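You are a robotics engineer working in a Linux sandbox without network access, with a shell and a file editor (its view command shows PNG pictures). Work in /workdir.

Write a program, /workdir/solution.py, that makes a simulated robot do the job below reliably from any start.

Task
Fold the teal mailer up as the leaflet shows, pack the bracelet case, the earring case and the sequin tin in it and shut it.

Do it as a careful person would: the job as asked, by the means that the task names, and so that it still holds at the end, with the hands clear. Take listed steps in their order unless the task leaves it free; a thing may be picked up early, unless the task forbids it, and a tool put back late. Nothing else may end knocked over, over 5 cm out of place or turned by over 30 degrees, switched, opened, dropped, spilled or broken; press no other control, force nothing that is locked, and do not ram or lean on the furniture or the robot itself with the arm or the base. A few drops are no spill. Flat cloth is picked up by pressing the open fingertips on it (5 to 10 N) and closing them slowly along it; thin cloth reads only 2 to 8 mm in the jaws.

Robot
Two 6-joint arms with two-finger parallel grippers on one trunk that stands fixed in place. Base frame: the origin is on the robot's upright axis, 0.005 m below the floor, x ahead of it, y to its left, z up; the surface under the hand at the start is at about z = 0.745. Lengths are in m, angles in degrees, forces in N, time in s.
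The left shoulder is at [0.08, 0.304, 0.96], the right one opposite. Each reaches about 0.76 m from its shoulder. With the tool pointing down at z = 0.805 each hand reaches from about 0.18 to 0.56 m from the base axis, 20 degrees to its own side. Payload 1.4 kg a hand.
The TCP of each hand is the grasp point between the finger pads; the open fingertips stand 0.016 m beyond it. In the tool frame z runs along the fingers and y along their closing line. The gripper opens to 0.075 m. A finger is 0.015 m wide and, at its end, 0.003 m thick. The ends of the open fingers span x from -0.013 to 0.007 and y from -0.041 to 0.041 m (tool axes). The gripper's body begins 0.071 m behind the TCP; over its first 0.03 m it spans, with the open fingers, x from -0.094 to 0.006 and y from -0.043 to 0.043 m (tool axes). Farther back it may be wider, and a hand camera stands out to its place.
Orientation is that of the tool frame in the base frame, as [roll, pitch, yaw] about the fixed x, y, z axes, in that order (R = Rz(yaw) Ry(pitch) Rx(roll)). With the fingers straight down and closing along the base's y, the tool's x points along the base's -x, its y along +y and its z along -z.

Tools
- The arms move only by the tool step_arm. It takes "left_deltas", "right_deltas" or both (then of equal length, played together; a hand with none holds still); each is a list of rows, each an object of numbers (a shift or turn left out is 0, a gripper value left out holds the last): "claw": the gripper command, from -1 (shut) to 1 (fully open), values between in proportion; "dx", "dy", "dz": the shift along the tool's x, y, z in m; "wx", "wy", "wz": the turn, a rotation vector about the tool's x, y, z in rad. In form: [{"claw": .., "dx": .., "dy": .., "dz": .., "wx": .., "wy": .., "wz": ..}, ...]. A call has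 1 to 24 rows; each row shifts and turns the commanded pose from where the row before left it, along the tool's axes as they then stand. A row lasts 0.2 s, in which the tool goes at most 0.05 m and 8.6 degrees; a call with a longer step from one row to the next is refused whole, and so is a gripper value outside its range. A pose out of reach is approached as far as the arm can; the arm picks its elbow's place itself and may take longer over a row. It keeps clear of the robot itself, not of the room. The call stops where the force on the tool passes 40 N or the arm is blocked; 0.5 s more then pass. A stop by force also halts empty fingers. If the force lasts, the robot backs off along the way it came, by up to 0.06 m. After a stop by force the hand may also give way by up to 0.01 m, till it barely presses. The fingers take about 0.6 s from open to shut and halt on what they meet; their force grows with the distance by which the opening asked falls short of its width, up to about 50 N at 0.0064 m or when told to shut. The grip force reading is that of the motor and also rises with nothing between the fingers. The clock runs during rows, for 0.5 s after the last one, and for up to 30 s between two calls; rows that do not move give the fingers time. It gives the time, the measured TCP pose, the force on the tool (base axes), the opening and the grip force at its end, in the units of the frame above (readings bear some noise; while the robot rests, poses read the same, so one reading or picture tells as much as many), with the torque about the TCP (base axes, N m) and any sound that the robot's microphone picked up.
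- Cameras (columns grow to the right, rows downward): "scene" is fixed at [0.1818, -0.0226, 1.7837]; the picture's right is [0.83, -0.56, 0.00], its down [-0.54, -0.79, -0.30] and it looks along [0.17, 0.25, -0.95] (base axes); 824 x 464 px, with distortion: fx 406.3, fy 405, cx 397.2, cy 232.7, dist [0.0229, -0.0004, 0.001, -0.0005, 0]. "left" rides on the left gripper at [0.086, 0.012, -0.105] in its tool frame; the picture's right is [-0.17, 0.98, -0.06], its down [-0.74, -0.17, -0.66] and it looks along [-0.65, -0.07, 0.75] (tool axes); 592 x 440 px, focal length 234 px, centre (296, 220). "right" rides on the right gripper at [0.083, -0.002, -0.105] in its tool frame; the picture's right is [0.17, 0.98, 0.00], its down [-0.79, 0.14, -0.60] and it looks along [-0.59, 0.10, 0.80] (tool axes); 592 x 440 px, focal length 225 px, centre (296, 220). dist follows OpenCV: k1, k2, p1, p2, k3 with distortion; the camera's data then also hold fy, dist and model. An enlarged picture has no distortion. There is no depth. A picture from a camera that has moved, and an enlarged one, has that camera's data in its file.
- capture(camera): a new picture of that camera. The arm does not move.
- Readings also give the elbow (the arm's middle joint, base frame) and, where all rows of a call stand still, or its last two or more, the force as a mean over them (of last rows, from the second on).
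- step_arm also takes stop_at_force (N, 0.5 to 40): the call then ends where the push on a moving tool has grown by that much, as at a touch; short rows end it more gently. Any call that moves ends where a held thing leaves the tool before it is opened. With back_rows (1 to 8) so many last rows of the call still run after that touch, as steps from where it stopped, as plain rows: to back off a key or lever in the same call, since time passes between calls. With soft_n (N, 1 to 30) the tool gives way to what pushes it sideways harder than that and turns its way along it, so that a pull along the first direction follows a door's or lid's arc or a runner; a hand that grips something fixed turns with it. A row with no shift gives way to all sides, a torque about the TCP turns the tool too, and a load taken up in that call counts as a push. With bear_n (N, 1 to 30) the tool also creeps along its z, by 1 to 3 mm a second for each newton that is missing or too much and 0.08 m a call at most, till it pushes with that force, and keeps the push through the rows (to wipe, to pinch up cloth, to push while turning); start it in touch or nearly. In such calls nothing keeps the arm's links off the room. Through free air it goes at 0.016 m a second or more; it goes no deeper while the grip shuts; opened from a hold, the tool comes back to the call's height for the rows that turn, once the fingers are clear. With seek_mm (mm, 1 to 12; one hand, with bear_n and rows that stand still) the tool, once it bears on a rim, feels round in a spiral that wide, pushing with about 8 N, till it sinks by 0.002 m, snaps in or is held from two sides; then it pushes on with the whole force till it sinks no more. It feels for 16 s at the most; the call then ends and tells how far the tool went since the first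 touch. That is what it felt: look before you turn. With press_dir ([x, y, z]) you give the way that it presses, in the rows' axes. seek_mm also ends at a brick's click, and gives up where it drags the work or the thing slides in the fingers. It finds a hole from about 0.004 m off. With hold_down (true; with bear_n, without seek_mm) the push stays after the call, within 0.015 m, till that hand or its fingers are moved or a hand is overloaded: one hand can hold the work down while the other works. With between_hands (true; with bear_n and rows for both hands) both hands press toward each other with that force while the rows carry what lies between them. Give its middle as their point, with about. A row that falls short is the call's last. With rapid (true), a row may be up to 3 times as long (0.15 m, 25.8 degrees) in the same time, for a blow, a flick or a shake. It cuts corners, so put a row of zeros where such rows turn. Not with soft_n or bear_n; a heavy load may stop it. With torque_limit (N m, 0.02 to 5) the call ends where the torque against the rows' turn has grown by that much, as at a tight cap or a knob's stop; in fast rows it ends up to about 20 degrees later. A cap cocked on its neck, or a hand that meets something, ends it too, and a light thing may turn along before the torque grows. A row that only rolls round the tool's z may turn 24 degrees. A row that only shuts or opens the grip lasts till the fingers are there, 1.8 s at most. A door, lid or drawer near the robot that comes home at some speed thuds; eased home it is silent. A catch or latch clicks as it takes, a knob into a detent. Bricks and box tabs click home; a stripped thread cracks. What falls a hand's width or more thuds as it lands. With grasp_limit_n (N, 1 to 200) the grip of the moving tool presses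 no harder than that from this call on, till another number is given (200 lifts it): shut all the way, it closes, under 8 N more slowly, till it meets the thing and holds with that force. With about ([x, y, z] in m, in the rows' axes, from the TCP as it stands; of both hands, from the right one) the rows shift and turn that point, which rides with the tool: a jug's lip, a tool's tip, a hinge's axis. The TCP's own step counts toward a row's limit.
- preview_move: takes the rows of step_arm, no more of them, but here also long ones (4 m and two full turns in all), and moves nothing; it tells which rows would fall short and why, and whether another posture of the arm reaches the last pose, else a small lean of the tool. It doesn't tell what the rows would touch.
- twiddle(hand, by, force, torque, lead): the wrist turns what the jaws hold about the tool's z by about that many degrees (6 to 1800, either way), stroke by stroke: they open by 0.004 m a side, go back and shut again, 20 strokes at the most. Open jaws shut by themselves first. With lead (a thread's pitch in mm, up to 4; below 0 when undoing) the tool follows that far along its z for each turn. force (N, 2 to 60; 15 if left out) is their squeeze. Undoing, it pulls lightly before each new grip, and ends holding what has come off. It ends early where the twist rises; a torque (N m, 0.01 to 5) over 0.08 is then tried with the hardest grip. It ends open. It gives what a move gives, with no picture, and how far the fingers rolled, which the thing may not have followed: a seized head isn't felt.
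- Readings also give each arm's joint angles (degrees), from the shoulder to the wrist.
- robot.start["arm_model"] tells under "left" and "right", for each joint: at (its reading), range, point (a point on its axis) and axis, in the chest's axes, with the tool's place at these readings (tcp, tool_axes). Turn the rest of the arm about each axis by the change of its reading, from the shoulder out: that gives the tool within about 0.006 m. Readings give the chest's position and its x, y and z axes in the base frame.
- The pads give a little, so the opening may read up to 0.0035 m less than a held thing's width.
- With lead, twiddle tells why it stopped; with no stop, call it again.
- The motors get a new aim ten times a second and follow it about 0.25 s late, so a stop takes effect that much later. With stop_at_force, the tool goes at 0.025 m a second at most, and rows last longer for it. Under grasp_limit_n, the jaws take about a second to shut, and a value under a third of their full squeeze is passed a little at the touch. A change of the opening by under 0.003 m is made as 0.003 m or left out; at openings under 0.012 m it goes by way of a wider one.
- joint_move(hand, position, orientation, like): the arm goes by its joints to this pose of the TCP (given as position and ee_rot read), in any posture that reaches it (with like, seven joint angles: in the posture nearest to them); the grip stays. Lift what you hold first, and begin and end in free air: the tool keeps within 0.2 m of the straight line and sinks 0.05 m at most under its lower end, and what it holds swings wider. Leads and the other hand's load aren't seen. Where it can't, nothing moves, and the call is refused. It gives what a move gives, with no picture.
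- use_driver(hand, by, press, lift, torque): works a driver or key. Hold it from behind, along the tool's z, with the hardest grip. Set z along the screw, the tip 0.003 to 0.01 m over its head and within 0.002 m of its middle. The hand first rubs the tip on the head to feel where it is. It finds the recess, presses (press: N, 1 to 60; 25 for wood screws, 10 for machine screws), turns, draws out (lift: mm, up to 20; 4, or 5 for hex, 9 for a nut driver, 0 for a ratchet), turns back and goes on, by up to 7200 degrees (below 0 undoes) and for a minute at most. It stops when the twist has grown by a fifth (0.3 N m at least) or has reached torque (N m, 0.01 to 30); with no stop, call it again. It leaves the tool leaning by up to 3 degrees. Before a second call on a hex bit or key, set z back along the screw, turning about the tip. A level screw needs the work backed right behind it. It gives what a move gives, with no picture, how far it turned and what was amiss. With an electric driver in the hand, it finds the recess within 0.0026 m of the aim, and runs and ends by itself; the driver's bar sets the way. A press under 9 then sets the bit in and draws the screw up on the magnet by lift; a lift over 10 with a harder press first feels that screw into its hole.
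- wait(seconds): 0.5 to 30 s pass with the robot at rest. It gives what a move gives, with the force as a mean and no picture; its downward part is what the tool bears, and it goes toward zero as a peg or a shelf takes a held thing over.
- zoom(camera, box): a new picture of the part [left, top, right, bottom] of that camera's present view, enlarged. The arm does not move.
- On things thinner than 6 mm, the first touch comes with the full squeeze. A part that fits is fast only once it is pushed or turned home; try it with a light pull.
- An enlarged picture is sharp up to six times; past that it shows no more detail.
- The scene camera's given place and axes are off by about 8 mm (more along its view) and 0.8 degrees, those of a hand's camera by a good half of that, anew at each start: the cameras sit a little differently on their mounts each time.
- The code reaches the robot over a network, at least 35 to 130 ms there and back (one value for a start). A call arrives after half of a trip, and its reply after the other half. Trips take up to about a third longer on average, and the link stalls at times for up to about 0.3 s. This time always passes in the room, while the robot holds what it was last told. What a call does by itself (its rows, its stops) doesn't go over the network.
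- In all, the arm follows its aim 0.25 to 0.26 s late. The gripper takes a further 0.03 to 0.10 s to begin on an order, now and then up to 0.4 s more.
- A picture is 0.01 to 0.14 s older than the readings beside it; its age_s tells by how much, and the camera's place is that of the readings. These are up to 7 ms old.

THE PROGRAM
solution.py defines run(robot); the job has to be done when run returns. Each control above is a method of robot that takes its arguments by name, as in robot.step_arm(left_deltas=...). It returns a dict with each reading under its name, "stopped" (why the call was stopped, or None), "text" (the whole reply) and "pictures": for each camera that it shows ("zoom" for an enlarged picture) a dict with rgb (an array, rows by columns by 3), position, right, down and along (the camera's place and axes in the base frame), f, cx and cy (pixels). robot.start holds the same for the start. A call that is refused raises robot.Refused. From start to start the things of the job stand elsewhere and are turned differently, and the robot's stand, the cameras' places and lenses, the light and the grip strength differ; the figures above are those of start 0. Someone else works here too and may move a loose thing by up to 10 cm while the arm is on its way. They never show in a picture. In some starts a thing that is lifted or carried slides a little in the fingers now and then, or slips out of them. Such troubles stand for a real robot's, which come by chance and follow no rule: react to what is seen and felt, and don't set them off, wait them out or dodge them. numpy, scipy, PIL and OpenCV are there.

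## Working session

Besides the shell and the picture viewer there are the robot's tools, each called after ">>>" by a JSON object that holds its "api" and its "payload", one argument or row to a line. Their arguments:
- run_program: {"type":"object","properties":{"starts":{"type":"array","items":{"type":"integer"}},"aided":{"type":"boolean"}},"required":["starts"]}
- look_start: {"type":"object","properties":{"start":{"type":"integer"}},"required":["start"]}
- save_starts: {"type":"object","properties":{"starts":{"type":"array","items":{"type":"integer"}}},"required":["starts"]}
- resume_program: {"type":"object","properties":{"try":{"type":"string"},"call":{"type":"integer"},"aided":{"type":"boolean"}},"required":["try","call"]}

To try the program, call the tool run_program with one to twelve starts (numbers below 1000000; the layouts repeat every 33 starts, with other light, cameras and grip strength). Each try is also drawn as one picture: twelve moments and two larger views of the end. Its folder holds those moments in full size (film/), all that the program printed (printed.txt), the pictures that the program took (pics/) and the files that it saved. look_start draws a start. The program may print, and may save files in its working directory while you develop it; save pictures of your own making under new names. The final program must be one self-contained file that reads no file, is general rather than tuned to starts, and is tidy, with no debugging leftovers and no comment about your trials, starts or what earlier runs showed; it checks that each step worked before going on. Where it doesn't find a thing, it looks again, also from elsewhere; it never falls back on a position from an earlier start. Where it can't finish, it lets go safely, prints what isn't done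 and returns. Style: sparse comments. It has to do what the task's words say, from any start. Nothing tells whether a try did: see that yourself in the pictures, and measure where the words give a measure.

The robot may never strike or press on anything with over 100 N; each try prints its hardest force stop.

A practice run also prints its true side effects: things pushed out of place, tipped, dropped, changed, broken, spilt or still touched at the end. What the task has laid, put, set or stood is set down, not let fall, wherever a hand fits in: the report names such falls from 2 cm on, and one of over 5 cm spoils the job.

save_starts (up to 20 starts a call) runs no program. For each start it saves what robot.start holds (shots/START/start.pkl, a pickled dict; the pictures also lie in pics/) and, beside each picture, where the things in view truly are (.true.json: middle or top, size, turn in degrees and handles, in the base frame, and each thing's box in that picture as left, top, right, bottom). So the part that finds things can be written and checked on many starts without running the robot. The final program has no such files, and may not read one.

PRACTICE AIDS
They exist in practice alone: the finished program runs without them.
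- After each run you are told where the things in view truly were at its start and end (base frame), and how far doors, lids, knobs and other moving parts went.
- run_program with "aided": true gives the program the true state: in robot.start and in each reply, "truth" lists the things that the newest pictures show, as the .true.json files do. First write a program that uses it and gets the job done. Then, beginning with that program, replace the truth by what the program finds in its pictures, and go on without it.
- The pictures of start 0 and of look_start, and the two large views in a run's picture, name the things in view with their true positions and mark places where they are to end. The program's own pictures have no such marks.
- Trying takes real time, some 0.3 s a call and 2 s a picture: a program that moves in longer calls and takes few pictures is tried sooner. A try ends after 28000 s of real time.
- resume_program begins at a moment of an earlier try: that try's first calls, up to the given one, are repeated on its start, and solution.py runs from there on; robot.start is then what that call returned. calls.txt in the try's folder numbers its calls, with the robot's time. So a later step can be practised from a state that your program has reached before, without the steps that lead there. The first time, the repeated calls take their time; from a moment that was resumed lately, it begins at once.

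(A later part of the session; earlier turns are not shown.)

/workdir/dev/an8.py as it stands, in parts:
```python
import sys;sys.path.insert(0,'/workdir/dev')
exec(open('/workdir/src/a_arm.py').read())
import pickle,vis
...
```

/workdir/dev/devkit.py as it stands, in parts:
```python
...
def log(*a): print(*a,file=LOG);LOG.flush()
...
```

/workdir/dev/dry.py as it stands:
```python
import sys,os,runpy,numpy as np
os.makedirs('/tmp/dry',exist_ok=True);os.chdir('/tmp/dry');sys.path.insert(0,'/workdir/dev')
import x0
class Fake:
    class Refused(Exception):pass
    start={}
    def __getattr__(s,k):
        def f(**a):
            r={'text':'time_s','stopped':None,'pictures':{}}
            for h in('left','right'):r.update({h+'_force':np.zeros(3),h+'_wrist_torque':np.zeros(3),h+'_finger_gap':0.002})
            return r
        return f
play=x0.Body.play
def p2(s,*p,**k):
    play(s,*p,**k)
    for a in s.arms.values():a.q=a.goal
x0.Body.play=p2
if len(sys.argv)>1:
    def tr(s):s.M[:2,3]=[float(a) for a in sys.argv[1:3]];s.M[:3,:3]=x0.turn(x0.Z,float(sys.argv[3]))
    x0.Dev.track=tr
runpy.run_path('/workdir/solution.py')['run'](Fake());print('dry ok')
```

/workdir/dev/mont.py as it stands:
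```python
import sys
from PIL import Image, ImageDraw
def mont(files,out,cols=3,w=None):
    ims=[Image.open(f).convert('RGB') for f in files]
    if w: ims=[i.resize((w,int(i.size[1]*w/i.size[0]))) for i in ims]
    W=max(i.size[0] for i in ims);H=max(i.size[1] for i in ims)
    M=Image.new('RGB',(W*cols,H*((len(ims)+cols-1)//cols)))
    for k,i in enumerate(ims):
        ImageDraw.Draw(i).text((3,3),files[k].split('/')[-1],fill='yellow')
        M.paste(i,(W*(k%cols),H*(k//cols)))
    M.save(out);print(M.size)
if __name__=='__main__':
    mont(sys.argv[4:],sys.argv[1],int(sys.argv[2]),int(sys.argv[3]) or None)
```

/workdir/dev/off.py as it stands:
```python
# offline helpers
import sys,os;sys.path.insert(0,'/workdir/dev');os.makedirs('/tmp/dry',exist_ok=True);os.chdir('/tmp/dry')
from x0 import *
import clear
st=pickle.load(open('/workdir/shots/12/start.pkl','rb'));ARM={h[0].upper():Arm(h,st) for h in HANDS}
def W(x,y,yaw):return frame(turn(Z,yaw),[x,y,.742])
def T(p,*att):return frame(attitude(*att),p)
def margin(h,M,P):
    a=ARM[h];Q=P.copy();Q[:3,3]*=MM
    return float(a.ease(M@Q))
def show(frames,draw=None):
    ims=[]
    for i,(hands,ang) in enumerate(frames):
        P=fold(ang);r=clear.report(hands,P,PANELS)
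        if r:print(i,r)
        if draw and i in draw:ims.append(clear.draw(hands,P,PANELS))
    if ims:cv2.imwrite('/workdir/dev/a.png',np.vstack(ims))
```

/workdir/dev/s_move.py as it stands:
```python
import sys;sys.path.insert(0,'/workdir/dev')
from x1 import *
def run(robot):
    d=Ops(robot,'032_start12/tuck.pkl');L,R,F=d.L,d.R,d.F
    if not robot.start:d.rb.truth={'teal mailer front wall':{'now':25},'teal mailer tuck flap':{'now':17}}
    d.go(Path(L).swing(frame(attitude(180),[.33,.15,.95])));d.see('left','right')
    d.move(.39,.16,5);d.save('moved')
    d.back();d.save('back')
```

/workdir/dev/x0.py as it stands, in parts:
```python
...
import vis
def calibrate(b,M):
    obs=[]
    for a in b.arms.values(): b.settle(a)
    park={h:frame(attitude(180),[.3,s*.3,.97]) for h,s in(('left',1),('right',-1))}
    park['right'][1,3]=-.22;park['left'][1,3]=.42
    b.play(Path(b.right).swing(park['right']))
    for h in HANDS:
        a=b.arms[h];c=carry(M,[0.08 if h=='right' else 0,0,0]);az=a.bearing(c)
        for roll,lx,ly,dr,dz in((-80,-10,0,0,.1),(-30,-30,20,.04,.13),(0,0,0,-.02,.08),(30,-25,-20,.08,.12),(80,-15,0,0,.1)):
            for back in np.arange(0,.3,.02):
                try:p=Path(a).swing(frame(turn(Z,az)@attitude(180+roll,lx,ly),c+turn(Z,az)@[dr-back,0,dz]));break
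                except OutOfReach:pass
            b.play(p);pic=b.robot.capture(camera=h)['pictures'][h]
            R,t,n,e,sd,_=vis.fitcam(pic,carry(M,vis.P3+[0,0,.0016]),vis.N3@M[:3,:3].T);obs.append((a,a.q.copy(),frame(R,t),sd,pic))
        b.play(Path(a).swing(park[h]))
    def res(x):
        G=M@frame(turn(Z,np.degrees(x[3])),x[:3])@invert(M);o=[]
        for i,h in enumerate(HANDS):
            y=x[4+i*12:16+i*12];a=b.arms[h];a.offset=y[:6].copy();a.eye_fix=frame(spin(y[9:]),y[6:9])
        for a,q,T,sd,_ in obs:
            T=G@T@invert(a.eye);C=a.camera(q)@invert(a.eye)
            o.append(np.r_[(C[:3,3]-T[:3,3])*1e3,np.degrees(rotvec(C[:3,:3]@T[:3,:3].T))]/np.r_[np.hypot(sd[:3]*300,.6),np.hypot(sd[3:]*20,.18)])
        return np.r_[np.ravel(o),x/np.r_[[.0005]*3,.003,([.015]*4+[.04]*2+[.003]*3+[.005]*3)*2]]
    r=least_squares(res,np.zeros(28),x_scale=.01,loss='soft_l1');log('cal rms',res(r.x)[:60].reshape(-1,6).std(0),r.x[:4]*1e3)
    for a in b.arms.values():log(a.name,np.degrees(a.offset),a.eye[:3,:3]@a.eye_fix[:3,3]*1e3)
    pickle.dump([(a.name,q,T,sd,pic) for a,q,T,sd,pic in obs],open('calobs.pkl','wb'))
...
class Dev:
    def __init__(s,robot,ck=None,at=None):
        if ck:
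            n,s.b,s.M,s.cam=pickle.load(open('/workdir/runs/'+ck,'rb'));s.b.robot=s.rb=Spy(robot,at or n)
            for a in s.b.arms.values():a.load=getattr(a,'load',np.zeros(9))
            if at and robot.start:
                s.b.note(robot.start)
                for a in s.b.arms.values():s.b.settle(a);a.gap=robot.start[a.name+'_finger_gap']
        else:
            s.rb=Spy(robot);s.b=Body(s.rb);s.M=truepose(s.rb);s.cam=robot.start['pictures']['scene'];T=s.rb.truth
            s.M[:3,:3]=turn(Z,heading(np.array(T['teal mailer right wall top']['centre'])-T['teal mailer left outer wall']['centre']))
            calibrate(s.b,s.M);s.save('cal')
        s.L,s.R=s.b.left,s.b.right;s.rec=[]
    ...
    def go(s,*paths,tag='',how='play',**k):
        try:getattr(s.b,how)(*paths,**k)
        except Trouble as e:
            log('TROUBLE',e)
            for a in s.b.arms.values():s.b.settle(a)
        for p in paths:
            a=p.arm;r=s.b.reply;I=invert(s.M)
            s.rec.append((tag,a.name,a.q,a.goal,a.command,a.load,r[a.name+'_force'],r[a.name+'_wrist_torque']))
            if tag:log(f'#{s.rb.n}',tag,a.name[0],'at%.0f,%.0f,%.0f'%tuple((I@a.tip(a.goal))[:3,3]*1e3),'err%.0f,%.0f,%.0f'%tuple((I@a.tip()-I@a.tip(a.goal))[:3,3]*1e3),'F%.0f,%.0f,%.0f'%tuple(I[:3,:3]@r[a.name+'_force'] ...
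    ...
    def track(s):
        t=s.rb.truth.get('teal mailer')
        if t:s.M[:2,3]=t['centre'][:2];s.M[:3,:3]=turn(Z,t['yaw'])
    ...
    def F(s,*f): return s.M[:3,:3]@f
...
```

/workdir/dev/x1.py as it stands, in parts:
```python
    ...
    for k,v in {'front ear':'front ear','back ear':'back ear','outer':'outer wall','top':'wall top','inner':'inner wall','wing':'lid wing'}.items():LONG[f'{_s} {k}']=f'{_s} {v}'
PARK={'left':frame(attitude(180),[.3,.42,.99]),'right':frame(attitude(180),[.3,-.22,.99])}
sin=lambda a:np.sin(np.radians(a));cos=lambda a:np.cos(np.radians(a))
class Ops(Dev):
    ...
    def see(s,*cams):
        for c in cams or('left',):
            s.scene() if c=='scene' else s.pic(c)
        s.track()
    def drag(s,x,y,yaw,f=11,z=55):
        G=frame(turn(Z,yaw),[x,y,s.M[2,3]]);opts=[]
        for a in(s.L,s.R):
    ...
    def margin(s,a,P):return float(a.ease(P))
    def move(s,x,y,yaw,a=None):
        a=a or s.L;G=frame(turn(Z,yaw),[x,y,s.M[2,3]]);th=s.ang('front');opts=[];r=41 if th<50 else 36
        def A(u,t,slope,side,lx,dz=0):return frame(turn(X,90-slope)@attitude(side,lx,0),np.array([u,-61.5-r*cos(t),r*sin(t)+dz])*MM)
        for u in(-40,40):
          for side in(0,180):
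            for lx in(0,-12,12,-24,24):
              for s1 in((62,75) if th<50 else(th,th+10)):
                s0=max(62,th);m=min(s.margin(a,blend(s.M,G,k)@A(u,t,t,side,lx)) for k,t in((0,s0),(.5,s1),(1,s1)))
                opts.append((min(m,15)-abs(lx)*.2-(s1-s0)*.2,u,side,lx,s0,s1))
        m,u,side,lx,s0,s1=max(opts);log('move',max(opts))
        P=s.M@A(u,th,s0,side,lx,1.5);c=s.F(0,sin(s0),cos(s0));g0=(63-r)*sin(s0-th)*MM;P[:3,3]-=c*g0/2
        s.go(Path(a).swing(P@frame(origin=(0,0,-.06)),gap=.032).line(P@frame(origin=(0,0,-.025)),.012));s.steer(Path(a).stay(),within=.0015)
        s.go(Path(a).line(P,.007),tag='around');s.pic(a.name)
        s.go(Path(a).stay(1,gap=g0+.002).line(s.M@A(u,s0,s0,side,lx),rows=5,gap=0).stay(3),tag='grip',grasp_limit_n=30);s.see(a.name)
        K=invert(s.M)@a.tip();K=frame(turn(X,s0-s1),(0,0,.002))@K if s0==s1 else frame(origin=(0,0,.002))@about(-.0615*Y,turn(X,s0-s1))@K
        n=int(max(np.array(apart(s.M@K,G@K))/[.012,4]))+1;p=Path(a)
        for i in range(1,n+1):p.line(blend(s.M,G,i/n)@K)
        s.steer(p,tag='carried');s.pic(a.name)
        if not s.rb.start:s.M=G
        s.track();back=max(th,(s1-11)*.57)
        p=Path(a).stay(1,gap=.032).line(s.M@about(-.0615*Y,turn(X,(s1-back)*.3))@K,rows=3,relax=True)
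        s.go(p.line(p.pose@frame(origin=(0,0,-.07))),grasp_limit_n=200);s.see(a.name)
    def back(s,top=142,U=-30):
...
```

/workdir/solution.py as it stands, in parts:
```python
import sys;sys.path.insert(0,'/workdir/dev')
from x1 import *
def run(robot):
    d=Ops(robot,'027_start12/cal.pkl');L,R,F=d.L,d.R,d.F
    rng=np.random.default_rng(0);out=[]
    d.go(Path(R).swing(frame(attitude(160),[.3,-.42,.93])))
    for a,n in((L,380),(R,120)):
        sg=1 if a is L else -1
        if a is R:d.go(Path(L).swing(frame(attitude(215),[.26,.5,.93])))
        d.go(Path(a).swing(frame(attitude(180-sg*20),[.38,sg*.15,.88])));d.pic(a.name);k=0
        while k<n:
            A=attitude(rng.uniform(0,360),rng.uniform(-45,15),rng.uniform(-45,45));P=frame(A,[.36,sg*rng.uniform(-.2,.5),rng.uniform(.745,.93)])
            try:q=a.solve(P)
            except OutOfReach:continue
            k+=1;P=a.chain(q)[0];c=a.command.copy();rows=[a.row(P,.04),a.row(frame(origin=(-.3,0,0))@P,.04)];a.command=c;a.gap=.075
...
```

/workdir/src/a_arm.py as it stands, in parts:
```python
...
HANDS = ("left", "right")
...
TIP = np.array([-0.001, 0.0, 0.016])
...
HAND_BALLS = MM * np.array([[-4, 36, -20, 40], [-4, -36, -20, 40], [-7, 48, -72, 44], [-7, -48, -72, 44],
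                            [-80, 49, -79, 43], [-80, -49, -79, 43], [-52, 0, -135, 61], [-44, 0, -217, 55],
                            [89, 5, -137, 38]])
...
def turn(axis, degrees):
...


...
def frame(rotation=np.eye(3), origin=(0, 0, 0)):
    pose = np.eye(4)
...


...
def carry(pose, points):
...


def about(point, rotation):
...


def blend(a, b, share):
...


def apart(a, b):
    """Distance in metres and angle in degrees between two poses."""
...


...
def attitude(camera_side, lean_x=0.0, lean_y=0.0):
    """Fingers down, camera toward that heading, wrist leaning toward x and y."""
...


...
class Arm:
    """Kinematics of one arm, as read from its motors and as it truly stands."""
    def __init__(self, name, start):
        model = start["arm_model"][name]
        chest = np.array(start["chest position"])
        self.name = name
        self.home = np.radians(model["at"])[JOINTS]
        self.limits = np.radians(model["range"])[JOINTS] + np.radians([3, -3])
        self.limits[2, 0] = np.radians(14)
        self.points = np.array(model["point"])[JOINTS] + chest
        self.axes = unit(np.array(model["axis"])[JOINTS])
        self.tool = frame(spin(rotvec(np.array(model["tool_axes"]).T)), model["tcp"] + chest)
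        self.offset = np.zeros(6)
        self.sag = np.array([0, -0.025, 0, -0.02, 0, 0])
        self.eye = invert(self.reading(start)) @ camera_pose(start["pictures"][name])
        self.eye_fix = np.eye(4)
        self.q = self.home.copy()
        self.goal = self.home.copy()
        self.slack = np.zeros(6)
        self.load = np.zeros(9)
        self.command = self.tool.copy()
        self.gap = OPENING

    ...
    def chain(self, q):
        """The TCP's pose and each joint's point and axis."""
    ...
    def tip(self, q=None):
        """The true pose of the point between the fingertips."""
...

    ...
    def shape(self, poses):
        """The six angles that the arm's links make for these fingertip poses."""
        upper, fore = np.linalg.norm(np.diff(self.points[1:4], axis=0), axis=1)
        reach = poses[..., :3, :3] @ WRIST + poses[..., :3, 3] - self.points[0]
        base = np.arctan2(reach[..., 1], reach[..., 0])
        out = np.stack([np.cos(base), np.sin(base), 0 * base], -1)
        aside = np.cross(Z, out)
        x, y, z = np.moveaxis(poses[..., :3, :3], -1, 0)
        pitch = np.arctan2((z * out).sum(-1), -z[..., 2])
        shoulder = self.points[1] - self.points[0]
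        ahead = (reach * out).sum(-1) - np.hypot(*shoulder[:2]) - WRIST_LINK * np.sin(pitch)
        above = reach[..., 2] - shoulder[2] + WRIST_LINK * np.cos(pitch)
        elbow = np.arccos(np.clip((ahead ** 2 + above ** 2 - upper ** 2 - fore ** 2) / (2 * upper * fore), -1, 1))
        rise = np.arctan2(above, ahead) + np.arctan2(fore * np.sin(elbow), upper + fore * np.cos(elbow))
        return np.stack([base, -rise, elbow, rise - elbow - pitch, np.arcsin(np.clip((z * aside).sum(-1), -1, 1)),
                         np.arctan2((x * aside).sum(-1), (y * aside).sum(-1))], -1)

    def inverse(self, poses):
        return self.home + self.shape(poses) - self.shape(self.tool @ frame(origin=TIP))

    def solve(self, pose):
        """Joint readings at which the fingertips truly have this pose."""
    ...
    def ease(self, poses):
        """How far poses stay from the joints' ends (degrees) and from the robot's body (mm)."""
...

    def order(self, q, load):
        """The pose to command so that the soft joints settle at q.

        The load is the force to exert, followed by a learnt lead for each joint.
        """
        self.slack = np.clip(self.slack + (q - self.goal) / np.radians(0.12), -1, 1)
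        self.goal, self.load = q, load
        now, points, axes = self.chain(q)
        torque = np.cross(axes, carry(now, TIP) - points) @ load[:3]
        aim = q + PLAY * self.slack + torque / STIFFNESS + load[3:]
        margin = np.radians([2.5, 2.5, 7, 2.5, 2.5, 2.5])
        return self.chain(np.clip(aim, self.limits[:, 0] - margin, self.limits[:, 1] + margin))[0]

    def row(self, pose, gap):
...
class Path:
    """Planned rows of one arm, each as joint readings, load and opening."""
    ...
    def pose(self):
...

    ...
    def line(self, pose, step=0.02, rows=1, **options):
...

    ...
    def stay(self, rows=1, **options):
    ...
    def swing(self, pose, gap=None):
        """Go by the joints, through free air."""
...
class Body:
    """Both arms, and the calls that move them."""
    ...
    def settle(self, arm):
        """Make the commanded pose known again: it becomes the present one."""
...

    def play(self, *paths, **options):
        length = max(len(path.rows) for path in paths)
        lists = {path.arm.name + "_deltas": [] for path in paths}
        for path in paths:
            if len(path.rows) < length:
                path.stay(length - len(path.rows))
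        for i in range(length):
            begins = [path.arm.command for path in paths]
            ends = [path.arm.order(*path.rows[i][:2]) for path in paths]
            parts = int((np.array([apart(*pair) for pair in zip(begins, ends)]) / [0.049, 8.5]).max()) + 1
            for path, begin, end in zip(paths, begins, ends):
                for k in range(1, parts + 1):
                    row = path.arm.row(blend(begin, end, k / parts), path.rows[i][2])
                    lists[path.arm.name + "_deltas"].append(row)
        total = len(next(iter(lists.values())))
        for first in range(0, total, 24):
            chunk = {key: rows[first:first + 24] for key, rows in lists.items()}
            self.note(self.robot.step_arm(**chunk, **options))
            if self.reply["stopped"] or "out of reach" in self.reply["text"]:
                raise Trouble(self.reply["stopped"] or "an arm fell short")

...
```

```bash
cd /workdir && python3 - <<'EOF'
s=open('src/a_arm.py').read()
s=s.replace("""        return np.stack([base, -rise, elbow, rise - elbow - pitch, np.arcsin(np.clip((z * aside).sum(-1), -1, 1)),
                         np.arctan2((x * aside).sum(-1), (y * aside).sum(-1))], -1)""","""        x, y, z = ((axis * aside).sum(-1) for axis in (x, y, z))
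        return np.stack([-base, -rise, elbow, rise - elbow - pitch, np.arcsin(np.clip(z, -1, 1)),
                         -np.arctan2(x, y)], -1)""")
open('src/a_arm.py','w').write(s)
EOF
cd dev && cat > f3.py <<'EOF'
from off import *
np.set_printoptions(precision=2)
rng=np.random.default_rng(0)
for n in(0,12,22,28):
  st=pickle.load(open(f'/workdir/shots/{n}/start.pkl','rb'))
  for h in HANDS:
    a=Arm(h,st);E=[];F=[];a.offset=rng.normal(0,.03,6)
    for k in range(50):
        q=np.radians([rng.uniform(-60,60),rng.uniform(10,80),rng.uniform(25,110),rng.uniform(-30,75),rng.uniform(35,145),rng.uniform(-100,100)])
        E.append(np.degrees(a.inverse(a.chain(q)[0]@frame(origin=TIP))-q));P=a.tip(q);F.append(apart(a.tip(a.solve(P)),P)[0]*1e6)
    print(np.abs(E).max(0),max(F))
EOF
python3 f3.py; cd ..; cp dev/s_move.py solution.py; python3 dev/dry.py 2>&1 | tail -20
```

```text
[0.04 0.24 0.58 0.34 0.03 0.05] 1.249918949013627
Traceback (most recent call last):
  File "/workdir/dev/dry.py", line 21, in <module>
    runpy.run_path('/workdir/solution.py')['run'](Fake());print('dry ok')
    ~~~~~~~~~~~~~~~~~~~~~~~~~~~~~~~~~~~~~~~~~~~~~^^^^^^^^
  File "/workdir/solution.py", line 7, in run
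    d.move(.39,.16,5);d.save('moved')
    ~~~~~~^^^^^^^^^^^
  File "/workdir/dev/x1.py", line 76, in move
    p=Path(a).stay(1,gap=.032).line(s.M@about(-.0615*Y,turn(X,(s1-back)*.3))@K,rows=3,relax=True)
  File "a_arm", line 245, in line
  File "a_arm", line 178, in solve
x0.OutOfReach: the left hand cannot reach [0.437, 0.086, 0.781]Traceback (most recent call last):
  File "/workdir/dev/f3.py", line 10, in <module>
    E.append(np.degrees(a.inverse(a.chain(q)[0]@frame(origin=TIP))-q));P=a.tip(q);F.append(apart(a.tip(a.solve(P)),P)[0]*1e6)
                                                                                                       ~~~~~~~^^^
  File "a_arm", line 178, in solve
x0.OutOfReach: the right hand cannot reach [0.581, -0.053, 1.17]
```

```bash
cd /workdir && python3 - <<'EOF'
s=open('src/a_arm.py').read()
s=s.replace("self.limits[2, 0] = np.radians(14)","self.limits[2, 0] = np.radians(22)")
s=s.replace("margin = np.radians([2.5, 2.5, 7, 2.5, 2.5, 2.5])","margin = np.radians([2.5, 2.5, 6, 2.5, 2.5, 2.5])")
open('src/a_arm.py','w').write(s)
s=open('dev/x0.py').read()
s=s.replace("for a in s.b.arms.values():a.load=getattr(a,'load',np.zeros(9))","for a in s.b.arms.values():a.load=getattr(a,'load',np.zeros(9));a.limits[2,0]=np.radians(22)")
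open('dev/x0.py','w').write(s)
EOF
cd dev; sed -i 's/uniform(25,110)/uniform(32,110)/' f3.py; python3 f3.py
```

```text
[0.04 0.16 0.4  0.24 0.03 0.05] 1.0128812339540338Traceback (most recent call last):
  File "/workdir/dev/f3.py", line 10, in <module>
    E.append(np.degrees(a.inverse(a.chain(q)[0]@frame(origin=TIP))-q));P=a.tip(q);F.append(apart(a.tip(a.solve(P)),P)[0]*1e6)
                                                                                                       ~~~~~~~^^^
  File "a_arm", line 178, in solve
x0.OutOfReach: the right hand cannot reach [0.58, -0.053, 1.155]
```

```bash
cd /workdir/dev && cat > f4.py <<'EOF'
from off import *
np.set_printoptions(precision=2)
a=ARM['R']
print(np.degrees(a.home),np.degrees(a.limits).tolist())
s0=a.shape(a.chain(a.home)[0]@frame(origin=TIP));print(np.degrees(s0))
for i in range(6):
    q=a.home.copy();q[i]+=.01
    print(i,(a.shape(a.chain(q)[0]@frame(origin=TIP))-s0)/.01)
EOF
python3 f4.py
```

```text
[23.89  3.67 94.25 81.79 89.54 23.85] [[-145.0, 170.0], [-84.99999999999999, 115.00000000000003], [22.0, 172.0], [-84.99999999999999, 84.99999999999999], [5.000000000000001, 175.0], [-115.00000000000003, 115.00000000000003]]
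[-23.89 -86.36  80.59   5.48   0.46 -23.84]
0 [-1.  0. -0.  0.  0.  0.]
1 [-0.  1.  0. -0. -0. -0.]
2 [ 0.  0.  1.  0. -0.  0.]
3 [ 0. -0.  0.  1. -0.  0.]
4 [ 0. -0. -0. -0. -1.  0.]
5 [ 0.  0. -0. -0.  0. -1.]
```

```bash
cd /workdir && python3 - <<'EOF'
s=open('src/a_arm.py').read()
s=s.replace("""        return np.stack([-base, -rise, elbow, rise - elbow - pitch, np.arcsin(np.clip(z, -1, 1)),
                         -np.arctan2(x, y)], -1)""","""        return np.stack([base, rise, elbow, rise - elbow - pitch, np.arcsin(z.clip(-1, 1)), np.arctan2(x, y)], -1)""")
s=s.replace("""        return self.home + self.shape(poses) - self.shape(self.tool @ frame(origin=TIP))""","""        return self.home + self.sense * (self.shape(poses) - self.home_shape)""")
s=s.replace("""        self.offset = np.zeros(6)
""","""        self.home_shape = self.shape(self.tool @ frame(origin=TIP))
        self.sense = np.sign(self.shape(self.chain(self.home + 0.01)[0] @ frame(origin=TIP)) - self.home_shape)
        self.offset = np.zeros(6)
""")
open('src/a_arm.py','w').write(s)
s=open('dev/x0.py').read()
s=s.replace("a.limits[2,0]=np.radians(22)","a.limits[2,0]=np.radians(22);a.home_shape=a.shape(a.tool@frame(origin=TIP));a.sense=np.sign(a.shape(a.chain(a.home+.01)[0]@frame(origin=TIP))-a.home_shape)")
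open('dev/x0.py','w').write(s)
EOF
cd dev; python3 f3.py; cd ..; python3 dev/dry.py 2>&1 | tail -3; cat /tmp/dry/*.txt | tail; ls /tmp/dry; cat dev/devkit.py
```

```text
[0.04 0.16 0.4  0.24 0.03 0.05] 1.0128812337527346
[0.04 0.23 0.52 0.29 0.03 0.06] 1.5951174768956782
[0.04 0.15 0.35 0.23 0.03 0.05] 1.0579727726029633
[0.04 0.14 0.29 0.15 0.02 0.05] 0.9843589778893842
[0.06 0.2  0.44 0.25 0.04 0.09] 1.051934928175967
[0.05 0.15 0.38 0.23 0.05 0.06] 0.8670200043091406
[0.05 0.16 0.34 0.18 0.03 0.05] 0.9230462541992387
[0.04 0.13 0.3  0.18 0.02 0.05] 0.9880126753546906
  File "a_arm", line 246, in line
  File "a_arm", line 179, in solve
x0.OutOfReach: the left hand cannot reach [0.437, 0.086, 0.781]
move (9.688892420761604, 40, 180, 0, 62, 75)
#125 around l at40,-105,16 err0,0,0 F0,0,0 g 2.0 None
#127 grip l at40,-81,36 err0,0,0 F0,0,0 g 2.0 None
#129 carried l at52,87,42 err0,0,0 F0,0,0 g 2.0 None
drag.pkl
front.pkl
log.txt
pinched.pkl
prev.pkl
rec.pkl
tuck.pkl
import pickle,numpy as np,time
np.set_printoptions(suppress=True,precision=1,linewidth=220)
LOG=open('log.txt','w')
def log(*a): print(*a,file=LOG);LOG.flush()
SHORT={'front wall':'F','back wall':'B','lid':'L','tuck flap':'T'}
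for s in('left','right'):
    for k,v in {'front ear':'fe','back ear':'be','outer wall':'o','wall top':'t','inner wall':'i','lid wing':'w'}.items():SHORT[s+' '+k]=s[0].upper()+v
def truthline(tr):
    o=[]
    for t in tr:
        n=t['name']
        if n=='teal mailer':o.insert(0,"%.0f,%.0f,%.0f"%tuple(np.array(t['centre'])*1e3)+f" y{t['yaw']:.0f}"+(f" t{t['tilt']}" if t['tilt'] else ''))
        elif n[12:] in SHORT and abs(t.get('now',0))>.5:o.append(f"{SHORT[n[12:]]}={t['now']:.0f}")
    return ' '.join(o[:1]+sorted(o[1:]))
class Spy:
    """Counts calls, keeps replies and logs what is unusual."""
    def __init__(s,robot,n=0):s._r=robot;s.start=robot.start;s.Refused=robot.Refused;s.n=n;s.truth={};s.calls=[];s.t=0;s._tr(robot.start)
    def _tr(s,r):
        for t in r.get('truth') or []:s.truth[t['name']]=t
    def __getattr__(s,k):
        f=getattr(s._r,k)
        def g(**a):
            try:r=f(**a)
            except s.Refused as e:log('   REFUSED',k,str(e)[:200]);raise
            s.n+=1;s._tr(r);s.t=r.get('time_s',s.t);s.last=r
            if k in('capture','zoom'):
                if r.get('truth'):log(f'  #{s.n}',truthline(r['truth']))
            else:
                x=[l for l in r['text'].split('\n') if not l.startswith(('time_s','left_','right_','chest','left joints allow','right joints allow','stops so far'))]
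                if x:log(f'  #{s.n} !!',' | '.join(x)[:300])
            return r
        return g
```

```bash
cd /workdir && python3 - <<'EOF'
s=open('dev/x1.py').read()
s=s.replace("""        s.track();back=max(th,(s1-11)*.57)
        p=Path(a).stay(1,gap=.032).line(s.M@about(-.0615*Y,turn(X,(s1-back)*.3))@K,rows=3,relax=True)
""","""        s.track()
        p=Path(a).stay(2,relax=True).stay(2,gap=.06)
""")
open('dev/x1.py','w').write(s)
EOF
python3 dev/dry.py 2>&1 | tail -3; cat /tmp/dry/log.txt | tail -30
```

```text
  File "a_arm", line 246, in line
  File "a_arm", line 179, in solve
x0.OutOfReach: the left hand cannot reach [0.437, 0.078, 0.833]
move (9.688892420761604, 40, 180, 0, 62, 75)
#125 around l at40,-105,16 err0,0,0 F0,0,0 g 2.0 None
#127 grip l at40,-81,36 err0,0,0 F0,0,0 g 2.0 None
#129 carried l at52,87,42 err0,0,0 F0,0,0 g 2.0 None
```

```bash
cd /workdir && python3 - <<'EOF'
s=open('dev/x1.py').read()
s=s.replace("m=min(s.margin(a,blend(s.M,G,k)@A(u,t,t,side,lx)) for k,t in((0,s0),(.5,s1),(1,s1)))","m=min(s.margin(a,blend(s.M,G,k)@A(u,t,t,side,lx,dz)) for k,t,dz in((0,s0,0),(0,s0,45),(.5,s1,0),(1,s1,0),(1,s1,45)))")
s=s.replace("for u in(-40,40):\n","for u in(-40,-25,25,40):\n")
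s=s.replace("s.go(p.line(p.pose@frame(origin=(0,0,-.07))),grasp_limit_n=200)","s.go(p.line(p.pose@frame(origin=(0,0,-.05))),grasp_limit_n=200)")
open('dev/x1.py','w').write(s)
EOF
sed -i 's/d.move(.39,.16,5)/d.move(.38,.17,5)/' solution.py; python3 dev/dry.py 2>&1 | tail -3; cat /tmp/dry/log.txt | tail -30
```

```text
dry ok
move (8.881438156626247, 25, 180, 0, 62, 75)
#125 around l at25,-105,16 err0,0,0 F0,0,0 g 2.0 None
#127 grip l at25,-81,36 err0,0,0 F0,0,0 g 2.0 None
#129 carried l at29,74,42 err0,0,0 F0,0,0 g 2.0 None
SAVED moved 132
#135 hold r at-30,-52,2 err0,0,0 F0,0,0 g 2.0 None
#138 hook l at-30,287,3 err0,0,0 F0,0,0 g 2.0 None
#142 lift 7 31 l at-30,279,44 err0,0,0 F0,0,0 g 2.0 None
#146 lift 19 52 l at-30,252,109 err0,0,0 F0,0,0 g 2.0 None
#151 lift 46 103 l at-30,121,201 err0,0,0 F0,0,0 g 2.0 None
SAVED lifted 152
#158 low l at-30,81,78 err0,0,0 F0,0,0 g 2.0 None
#160 push 84 l at-30,72,63 err0,0,0 F0,0,0 g 2.0 None
#161 push 92 l at-30,63,64 err0,0,0 F0,0,0 g 2.0 None
#162 push 100 l at-30,54,64 err0,0,0 F0,0,0 g 2.0 None
#163 push 108 l at-30,45,62 err0,0,0 F0,0,0 g 2.0 None
#164 push 117 l at-30,36,59 err0,0,0 F0,0,0 g 2.0 None
#166 push 125 l at-30,28,54 err0,0,0 F0,0,0 g 2.0 None
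#168 push 133 l at-30,20,49 err0,0,0 F0,0,0 g 2.0 None
#170 push 142 l at-30,14,43 err0,0,0 F0,0,0 g 2.0 None
SAVED back 178
```

>>> {"api": "resume_program", "payload": {
  "try": "032_start12",
  "call": 119,
  "aided": true
}}

```text
start 12: the program crashed; ended at 202 s after 19 calls; force stops 0; side effects: none; picture: runs/036_start12/film.png
truly, at the start (base frame, m): teal mailer middle [0.4, 0.095, 0.742], turned -98.0 degrees; bracelet case middle [0.498, -0.207, 0.758], turned 96.0 degrees; teal mailer inside top [0.404, 0.094, 0.744], turned -98.0 degrees; earring case middle [0.388, -0.193, 0.758], turned 134.0 degrees; sequin tin middle [0.317, -0.218, 0.758], turned -92.0 degrees; teal mailer front wall middle [0.308, 0.107, 0.742], turned to 0.0 degrees (shut 90.0, open 0.0); teal mailer left front ear middle [0.326, 0.228, 0.742], turned to -0.0 degrees (shut 90.0, open 0.0); teal mailer right front ear middle [0.293, -0.014, 0.742], turned to -0.0 degrees (shut 90.0, open 0.0); teal mailer left outer wall middle [0.418, 0.223, 0.742], turned to 0.0 degrees (shut 90.0, open 0.0); teal mailer right outer wall middle [0.383, -0.034, 0.742], turned to 0.0 degrees (shut 90.0, open 0.0); teal mailer back wall middle [0.492, 0.082, 0.742], turned to -0.0 degrees (shut 90.0, open 0.0); teal mailer left wall top middle [0.422, 0.258, 0.742], turned to 0.0 degrees (shut 90.0, open 0.0); teal mailer right wall top middle [0.378, -0.069, 0.742], turned to 0.0 degrees (shut 90.0, open 0.0); teal mailer right inner wall middle [0.373, -0.103, 0.742], turned to 0.0 degrees (shut 90.0, open 0.0); order board middle [0.418, -0.208, 0.745], turned -89.0 degrees; teal mailer left inner wall middle [0.427, 0.292, 0.742], turned to 0.0 degrees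 (shut 90.0, open 0.0)
truly, at the end (base frame, m): teal mailer middle [0.337, 0.072, 0.742], turned -48.0 degrees; bracelet case middle [0.498, -0.207, 0.758], turned 96.0 degrees; teal mailer inside top [0.34, 0.074, 0.744], turned -48.0 degrees; earring case middle [0.388, -0.193, 0.758], turned 134.0 degrees; sequin tin middle [0.317, -0.218, 0.758], turned -92.0 degrees; teal mailer back wall middle [0.406, 0.134, 0.742], turned to -0.0 degrees (shut 90.0, open 0.0); teal mailer lid middle [0.474, 0.195, 0.742], turned to 0.0 degrees (shut 90.0, open 0.0); teal mailer right back ear middle [0.487, 0.042, 0.742], turned to 0.0 degrees (shut 90.0, open 0.0); teal mailer left back ear middle [0.323, 0.224, 0.742], turned to 0.0 degrees (shut 90.0, open 0.0); teal mailer right outer wall middle [0.424, -0.025, 0.742], turned to 0.0 degrees (shut 90.0, open 0.0); teal mailer right lid wing middle [0.549, 0.114, 0.742], turned to 0.0 degrees (shut 90.0, open 0.0); teal mailer front wall middle [0.27, 0.012, 0.755], turned to 25.4 degrees (shut 90.0, open 0.0); teal mailer left lid wing middle [0.401, 0.278, 0.742], turned to 0.1 degrees (shut 90.0, open 0.0); teal mailer left outer wall middle [0.25, 0.168, 0.742], turned to 0.0 degrees (shut 90.0, open 0.0); teal mailer right wall top middle [0.447, -0.051, 0.742], turned to 0.2 degrees (shut 90.0, open 0.0); teal mailer tuck flap middle [0.538, 0.253, 0.75], turned to 17.1 degrees (shut 90.0, open 0.0)
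truly, parts that move: teal mailer front wall turns from 90 (shut) to 0 (open) degrees: 0 at the start, 0 to 25.4 on the way, 25.4 at the end; teal mailer left front ear turns from 90 (shut) to 0 (open) degrees: -0 at the start, -0 to -0 on the way, 0 at the end; teal mailer right front ear turns from 90 (shut) to 0 (open) degrees: -0 at the start, -0 to -0 on the way, 0 at the end; teal mailer left outer wall turns from 90 (shut) to 0 (open) degrees: 0 at the start, 0 to 0 on the way, 0 at the end; teal mailer right outer wall turns from 90 (shut) to 0 (open) degrees: 0 at the start, 0 to 0 on the way, 0 at the end; teal mailer back wall turns from 90 (shut) to 0 (open) degrees: -0 at the start, -0 to -0 on the way, -0 at the end; teal mailer left wall top turns from 90 (shut) to 0 (open) degrees: 0 at the start, 0 to 0.8 on the way, 0.8 at the end; teal mailer right wall top turns from 90 (shut) to 0 (open) degrees: 0 at the start, 0 to 0.2 on the way, 0.2 at the end
Traceback (most recent call last):
  File "solution.py", line 8, in run
    d.back();d.save('back')
    ~~~~~~^^
  File "/workdir/dev/x1.py", line 86, in back
    s.go(Path(L).swing(P(p0+[0,25,40],40),gap=0))
         ~~~~~~~~~~~~~^^^^^^^^^^^^^^^^^^^^^^^^^^
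  File "a_arm", line 256, in swing
  File "a_arm", line 179, in solve
x0.OutOfReach: the left hand cannot reach [0.549, 0.303, 0.784]
```

```bash
cd /workdir && cat dev/last.sh; dev/last.sh
```

```text
#!/bin/bash
# usage: last.sh [skip pics] [count] [cols] [width]
cd /workdir; D=$(ls -d runs/*/ | tail -1); echo $D; cut -c1-220 ${D}log.txt | sed 's/ gap 0.0$//' | awk -v s="${FROM:-0}" 'NR>s'; tail -5 ${D}printed.txt; tail -1 ${D}calls.txt
if [ -n "$1" ]; then python3 dev/mont.py dev/a.png ${3:-4} ${4:-400} $(ls ${D}pics/*.png | tail -n +$(($1+1)) | head -${2:-12}); fi
runs/036_start12/
  #121 337,72,742 y-48 F=25 Li=32 Lt=1
  #122 337,72,742 y-48 F=25 Li=32 Lt=1
move (8.881438156626247, 25, 180, 0, 62, 75)
  #123 !! left hand out of reach, approached as far as the arm can: row 7 (row 7: the arm would meet the other arm; short by 0.02 m and 4.0 degrees)
TROUBLE an arm fell short
  #127 !! left hand out of reach, approached as far as the arm can: row 2 (row 2: the arm would meet the other arm; short by 0.008 m and 1.0 degrees)
TROUBLE an arm fell short
   REFUSED joint_move it found no way there; nothing moved
#128 around l at14,-71,111 err0,0,0 F-1,-0,1 g 31.8 0.0
  #129 337,72,742 y-48 F=25 Li=32 Lt=1 Ri=11
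  #130 !! left hand out of reach, approached as far as the arm can: row 2 (row 2: the arm would meet the other arm; short by 0.02 m and 4.0 degrees)
TROUBLE an arm fell short
#132 grip l at14,-70,107 err-0,0,0 F0,-0,-0 g 0.0 0.2
  #133 337,72,742 y-48 F=25 Li=32 Lt=1 Ri=11
#134 carried l at1,82,109 err-0,1,-1 F-5,-2,-0 g 0.0 0.2
  #135 337,72,742 y-48 F=25 T=17
  #137 337,72,742 y-48 F=25 T=17
SAVED moved 137
    s.go(Path(L).swing(P(p0+[0,25,40],40),gap=0))
         ~~~~~~~~~~~~~^^^^^^^^^^^^^^^^^^^^^^^^^^
  File "a_arm", line 256, in swing
  File "a_arm", line 179, in solve
x0.OutOfReach: the left hand cannot reach [0.549, 0.303, 0.784]
137 202.4 s capture
```

```bash
cd /workdir && cat dev/clear.py; python3 - <<'EOF'
import sys;sys.path.insert(0,'dev')
from off import *
n,b,M,cam=pickle.load(open('/workdir/runs/032_start12/tuck.pkl','rb'))
for a in b.arms.values():print(a.tip()[:3,3]*1e3)
EOF
```

```text
# offline clearance model (mm, tip frame)
import numpy as np,cv2
def _loft(secs):
    E=[]
    for s in secs:E+=list(zip(s,np.roll(s,1,0)))
    for a,b in zip(secs,secs[1:]):E+=list(zip(a,b))
    return E
def _rect(x0,x1,y0,y1,h):return np.array([[x0,y0,-h],[x1,y0,-h],[x1,y1,-h],[x0,y1,-h]],float)
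def gedges(gap):
    g=gap*500;E=[]
    for s in(1,-1):E+=_loft([_rect(a,b,s*g,s*(g+t),h) for h,a,b,t in((0,-5,6,3),(20,-19,7,7),(40,-40,8,16),(55,-68,8,26),(62,-95,8,28),(80,-95,8,28))])
    E+=_loft([_rect(-92,4,-44,44,h) for h in(80,105)])+_loft([_rect(-92,4,-g,g,70)])
    t=np.arange(10)*np.pi/5
    E+=_loft([np.c_[-44+r*np.cos(t),r*np.sin(t),-h+0*t] for h,r in((105,30),(150,30),(160,45),(260,50))])
    E+=_loft([_rect(78,118,-15,25,h) for h in(112,150)])+[(np.array([-14,0,-135.]),np.array([80,5,-135.]))]
    return E
_c={}
def gpoints(gap):
    k=round(gap*500)
    if k not in _c:_c[k]=np.vstack([np.linspace(a,b,int(np.linalg.norm(b-a)/4)+2) for a,b in gedges(k/500)])
    return _c[k]
def polydist(P,poly):
    a=np.array(poly,float);b=np.roll(a,-1,0);d=b-a;r=P[:,None,:2]-a
    t=np.clip((r*d).sum(-1)/(d*d).sum(-1),0,1);e=np.linalg.norm(r-t[...,None]*d,axis=-1).min(1)
    with np.errstate(all='ignore'):ins=(((a[:,1]>P[:,1:2])!=(b[:,1]>P[:,1:2]))&(r[...,0]<d[:,0]*r[...,1]/d[:,1])).sum(1)%2
    return np.hypot(e*(1-ins),P[:,2])
def report(hands,poses,PANELS,limit=8,skip=14):
    """hands: [(name,T in mailer mm,gap)]"""
    o=[];W=[]
    for n,T,gap in hands:
        G=gpoints(gap);P=G@T[:3,:3].T+T[:3,3];W.append(P);k=G[:,2]<-skip;P=P[k];G=G[k]
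        if P[:,2].min()<limit-3:o.append(f'{n}-table {P[:,2].min():.0f}@h{-G[P[:,2].argmin(),2]:.0f}')
        for name,Q in poses.items():
            d=polydist((P-Q[:3,3])@Q[:3,:3],PANELS[name][3]);e=d-np.minimum(limit,-G[:,2]*.12)
            if e.min()<0:i=e.argmin();o.append(f'{n}-{name} {d[i]:.0f}@h{-G[i,2]:.0f}x{G[i,0]:.0f}')
    if len(W)>1:
        from scipy.spatial import cKDTree
        d=cKDTree(W[0]).query(W[1])[0].min()
        if d<20:o.append(f'hands {d:.0f}')
    return ' '.join(o)
def draw(hands,poses,PANELS,S=.75):
    out=[]
    for A,c in(([[1,0,0],[0,-1,0]],(210,170)),([[1,0,0],[0,0,-1]],(210,280)),([[0,1,0],[0,0,-1]],(210,280))):
        im=np.full((300,420,3),255,'u1');f=lambda P:(P@np.array(A).T*S+c).astype(int)
        for name,Q in poses.items():cv2.polylines(im,[f(np.c_[PANELS[name][3],np.zeros(len(PANELS[name][3]))]@Q[:3,:3].T+Q[:3,3])],1,(130,130,0),1,16)
        for (n,T,gap),col in zip(hands,((0,0,220),(40,40,40))):
            for e in gedges(gap):cv2.polylines(im,[f(np.array(e)@T[:3,:3].T+T[:3,3])],0,col,1,16)
        out.append(im)
    return np.hstack(out)
[526.7 276.9 819.8]
[ 298.2 -216.8  989.6]
```

```bash
cd /workdir && python3 - <<'EOF'
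s=open('src/a_arm.py').read()
s=s.replace('''    def order(self, q, load):''','''    def balls(self, q):
        """Centres and radii of balls that cover the arm."""
        tool, points, _ = self.chain(q)
        links = np.vstack([np.linspace(points[1], points[2], 6), np.linspace(points[2], points[3], 7)])
        hand = carry(tool @ frame(origin=TIP), HAND_BALLS[:, :3])
        return np.vstack([links, hand]), np.r_[np.full(len(links), 0.05), HAND_BALLS[:, 3] - 0.018]

    def order(self, q, load):''')
s=s.replace('''    def play(self, *paths, **options):''','''    def between(self, left, right):
        """The room between the arms in these postures."""
        (a, a_size), (b, b_size) = self.left.balls(left), self.right.balls(right)
        return (np.linalg.norm(a[:, None] - b, axis=-1) - a_size[:, None] - b_size).min()

    def play(self, *paths, **options):''')
open('src/a_arm.py','w').write(s)
EOF
cat > solution.py <<'EOF'
import sys;sys.path.insert(0,'/workdir/dev')
from x1 import *
def run(robot):
    rb=Spy(robot);b=Body(rb);rng=np.random.default_rng(1);out=[]
    for a in b.arms.values():b.settle(a)
    def rnd(a,c):
        while 1:
            P=frame(attitude(rng.uniform(0,360),*rng.normal(0,20,2)),c+rng.normal(0,1,3)*[.06,.06,.04])
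            if a.ease(P)>8:return a.solve(P)
    while len(out)<400:
        ql,qr=rnd(b.left,np.array([.38,.07,.9])),rnd(b.right,np.array([.38,-.07,.9]))
        d=b.between(ql,qr)
        if not -.03<d<.04:continue
        rows={}
        for a,q,sg in((b.left,ql,1),(b.right,qr,-1)):
            c=a.command;P=a.chain(q)[0]
            rows[a.name+'_deltas']=[a.row(about(a.points[0],turn(Z,sg*k))@P,.075) for k in(30,0)];a.command=c
        t=robot.preview_move(**rows)['text'];out.append((ql,qr,d,t))
    pickle.dump((robot.start['arm_model'],out),open('prev.pkl','wb'))
EOF
python3 - <<'EOF'
import pickle,glob,numpy as np
P=np.array([[*s['left_position'],*s['right_position']] for s in(pickle.load(open(f,'rb')) for f in glob.glob('/workdir/shots/*/start.pkl'))]);print(P.min(0),P.max(0))
EOF
```

```text
[ 2.585e-01  7.000e-04  9.476e-01  1.736e-01 -5.326e-01  9.455e-01] [0.3603 0.3757 1.0219 0.3776 0.0051 1.0198]
```

>>> {"api": "run_program", "payload": {
  "starts": [12]
}}

```text
start 12: the program ran to its end; ended at 35 s after 402 calls; force stops 0; side effects: none; picture: runs/037_start12/film.png
truly, at the start (base frame, m): teal mailer middle [0.4, 0.095, 0.742], turned -98.0 degrees; bracelet case middle [0.498, -0.207, 0.758], turned 96.0 degrees; teal mailer inside top [0.404, 0.094, 0.744], turned -98.0 degrees; earring case middle [0.388, -0.193, 0.758], turned 134.0 degrees; sequin tin middle [0.317, -0.218, 0.758], turned -92.0 degrees; teal mailer front wall middle [0.308, 0.107, 0.742], turned to 0.0 degrees (shut 90.0, open 0.0); teal mailer left front ear middle [0.326, 0.228, 0.742], turned to -0.0 degrees (shut 90.0, open 0.0); teal mailer right front ear middle [0.293, -0.014, 0.742], turned to -0.0 degrees (shut 90.0, open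 0.0); teal mailer left outer wall middle [0.418, 0.223, 0.742], turned to 0.0 degrees (shut 90.0, open 0.0); teal mailer right outer wall middle [0.383, -0.034, 0.742], turned to 0.0 degrees (shut 90.0, open 0.0); teal mailer back wall middle [0.492, 0.082, 0.742], turned to -0.0 degrees (shut 90.0, open 0.0); teal mailer left wall top middle [0.422, 0.258, 0.742], turned to 0.0 degrees (shut 90.0, open 0.0); teal mailer right wall top middle [0.378, -0.069, 0.742], turned to 0.0 degrees (shut 90.0, open 0.0); teal mailer right inner wall middle [0.373, -0.103, 0.742], turned to 0.0 degrees (shut 90.0, open 0.0); order board middle [0.418, -0.208, 0.745], turned -89.0 degrees; teal mailer left inner wall middle [0.427, 0.292, 0.742], turned to 0.0 degrees (shut 90.0, open 0.0)
truly, at the end (base frame, m): teal mailer middle [0.4, 0.095, 0.742], turned -98.0 degrees; bracelet case middle [0.498, -0.207, 0.758], turned 96.0 degrees; teal mailer inside top [0.404, 0.094, 0.744], turned -98.0 degrees; earring case middle [0.388, -0.193, 0.758], turned 134.0 degrees; sequin tin middle [0.317, -0.218, 0.758], turned -92.0 degrees; teal mailer front wall middle [0.308, 0.107, 0.742], turned to 0.0 degrees (shut 90.0, open 0.0); teal mailer left front ear middle [0.326, 0.228, 0.742], turned to -0.0 degrees (shut 90.0, open 0.0); teal mailer right front ear middle [0.293, -0.014, 0.742], turned to -0.0 degrees (shut 90.0, open 0.0); teal mailer left outer wall middle [0.418, 0.223, 0.742], turned to 0.0 degrees (shut 90.0, open 0.0); teal mailer right outer wall middle [0.383, -0.034, 0.742], turned to 0.0 degrees (shut 90.0, open 0.0); teal mailer back wall middle [0.492, 0.082, 0.742], turned to -0.0 degrees (shut 90.0, open 0.0); teal mailer left wall top middle [0.422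, 0.258, 0.742], turned to 0.0 degrees (shut 90.0, open 0.0); teal mailer right wall top middle [0.378, -0.069, 0.742], turned to 0.0 degrees (shut 90.0, open 0.0); teal mailer right inner wall middle [0.373, -0.103, 0.742], turned to 0.0 degrees (shut 90.0, open 0.0); order board middle [0.418, -0.208, 0.745], turned -89.0 degrees; teal mailer left inner wall middle [0.427, 0.292, 0.742], turned to 0.0 degrees (shut 90.0, open 0.0)
truly, parts that move: teal mailer front wall turns from 90 (shut) to 0 (open) degrees: 0 at the start, 0 to 0 on the way, 0 at the end; teal mailer left front ear turns from 90 (shut) to 0 (open) degrees: -0 at the start, -0 to -0 on the way, -0 at the end; teal mailer right front ear turns from 90 (shut) to 0 (open) degrees: -0 at the start, -0 to -0 on the way, -0 at the end; teal mailer left outer wall turns from 90 (shut) to 0 (open) degrees: 0 at the start, 0 to 0 on the way, 0 at the end; teal mailer right outer wall turns from 90 (shut) to 0 (open) degrees: 0 at the start, 0 to 0 on the way, 0 at the end; teal mailer back wall turns from 90 (shut) to 0 (open) degrees: -0 at the start, -0 to -0 on the way, -0 at the end; teal mailer left wall top turns from 90 (shut) to 0 (open) degrees: 0 at the start, 0 to 0 on the way, 0 at the end; teal mailer right wall top turns from 90 (shut) to 0 (open) degrees: 0 at the start, 0 to 0 on the way, 0 at the end
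```

```bash
cd /workdir/dev && cat > f4.py <<'EOF'
from off import *
import re
_,out=pickle.load(open('/workdir/runs/037_start12/prev.pkl','rb'))
for o in out[:3]:print(o[2],o[3][:400])
D=[]
for ql,qr,d,t in out:
    if 'row 1' in t or 'rows 1' in t:continue
    D.append((d,'other arm' in t))
D=np.array(D);print(len(D))
for lo in np.arange(-.03,.04,.01):
    k=(D[:,0]>lo)&(D[:,0]<lo+.01);print(round(lo,2),k.sum(),D[k,1].sum())
EOF
python3 f4.py
```

```text
-0.02334429735343284 every row is in reach
-0.028140345728744524 every row is in reach
-0.01785641314763678 left hand would fall short: row 2 (row 2: the arm would meet the other arm; short by 0.036 m and 5.0 degrees; another posture of the arm reaches the last pose)
right hand would fall short: row 2 (row 2: the arm would meet the other arm; short by 0.035 m and 5.0 degrees; another posture of the arm reaches the last pose)
399
-0.03 62 37.0
-0.02 83 46.0
-0.01 63 21.0
0.0 56 12.0
0.01 48 5.0
0.02 52 6.0
0.03 35 1.0
0.04 0 0.0
```

```bash
cd /workdir/dev && cat > f4.py <<'EOF'
from off import *
from scipy.optimize import minimize
_,out=pickle.load(open('/workdir/runs/037_start12/prev.pkl','rb'));L,R=ARM['L'],ARM['R']
DD=[];Yv=[]
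for ql,qr,d,t in out:
    if 'row 1' in t:continue
    A,B=L.balls(ql)[0],R.balls(qr)[0];m=9
    for k in(0,3,6,10,15,20):
        a=carry(about(L.points[0],turn(Z,k)),A);b=carry(about(R.points[0],turn(Z,-k)),B);m=np.minimum(m,np.linalg.norm(a[:,None]-b,axis=-1))
    DD.append(m*1e3);Yv.append('other arm' in t)
DD=np.array(DD);Yv=np.array(Yv)*2-1
idx=np.r_[[0]*6,1,1,1,1,1,1,2,3,3,4,4,5,5,6,7,8];x0=np.array([50,40,50,22,26,25,43,37,20.])
def cl(x):r=x[idx];return (DD-r[:,None]-r).min((1,2))
f=lambda x:np.logaddexp(0,Yv*cl(x)/4).sum()+((x-x0)**2).sum()/400
x=minimize(f,x0,method='Powell').x;print(x,f(x0),f(x));c=cl(x)
for lo in range(-30,30,5):k=(c>lo)&(c<lo+5);print(lo,k.sum(),(Yv[k]>0).sum(),end=' | ')
EOF
python3 f4.py
```

```text
[50.1 16.5 70.2 12.5  5.2 11.8 31.6 60.3 15.1] 467.5434896245655 190.3678110789617
-30 10 10 | -25 9 8 | -20 13 10 | -15 13 10 | -10 16 7 | -5 23 12 | 0 24 11 | 5 29 7 | 10 30 7 | 15 27 3 | 20 24 0 | 25 23 2 | 
```

```bash
cd /workdir && python3 - <<'EOF'
import re
s=open('src/a_arm.py').read()
i=s.index('    def balls(');j=s.index('    def order(');s=s[:i]+s[j:]
i=s.index('    def between(');j=s.index('    def play(');s=s[:i]+s[j:]
open('src/a_arm.py','w').write(s)
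s=open('dev/x0.py').read()
s=s.replace("def calibrate(b,M):","""def balls(a,q):
    tool,p,_=a.chain(q)
    return np.vstack([np.linspace(p[1],p[2],6),np.linspace(p[2],p[3],7),carry(tool@frame(origin=TIP),HAND_BALLS[:,:3])])
BR=np.array([50]*6+[22]*6+[68,12,12,8,8,12,12,32,58,16])
def between(b):return (np.linalg.norm(balls(b.left,b.left.goal)[:,None]-balls(b.right,b.right.goal),axis=-1)*1e3-BR[:,None]-BR).min()
def calibrate(b,M):""")
s=s.replace("""            log('TROUBLE',e)
""","""            log('TROUBLE',e)
            if 'fell short' in str(e):raise
""")
open('dev/x0.py','w').write(s)
s=open('dev/dry.py').read()
s=s.replace("    for a in s.arms.values():a.q=a.goal\n","    for a in s.arms.values():a.q=a.goal\n    if x0.between(s)<12:x0.log('   ARMS NEAR',round(x0.between(s)))\n")
open('dev/dry.py','w').write(s)
s=open('dev/x1.py').read()
s=s.replace("'right':frame(attitude(180),[.3,-.22,.99])}","'right':frame(attitude(180),[.3,-.36,.99])}")
open('dev/x1.py','w').write(s)
s=open('dev/s_move.py').read()
s=s.replace("[.33,.15,.95])));","[.33,.15,.95])),Path(R).swing(PARK['right']));").replace('.39,.16,5','.38,.17,5')
open('dev/s_move.py','w').write(s)
EOF
cp dev/s_move.py solution.py; python3 dev/dry.py 2>&1 | tail -3; grep -B1 -A1 NEAR /tmp/dry/log.txt | head -30
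```

```text
dry ok
#168 push 133 l at-30,20,49 err0,0,0 F0,0,0 g 2.0 None
   ARMS NEAR 0
#170 push 142 l at-30,14,43 err0,0,0 F0,0,0 g 2.0 None
```

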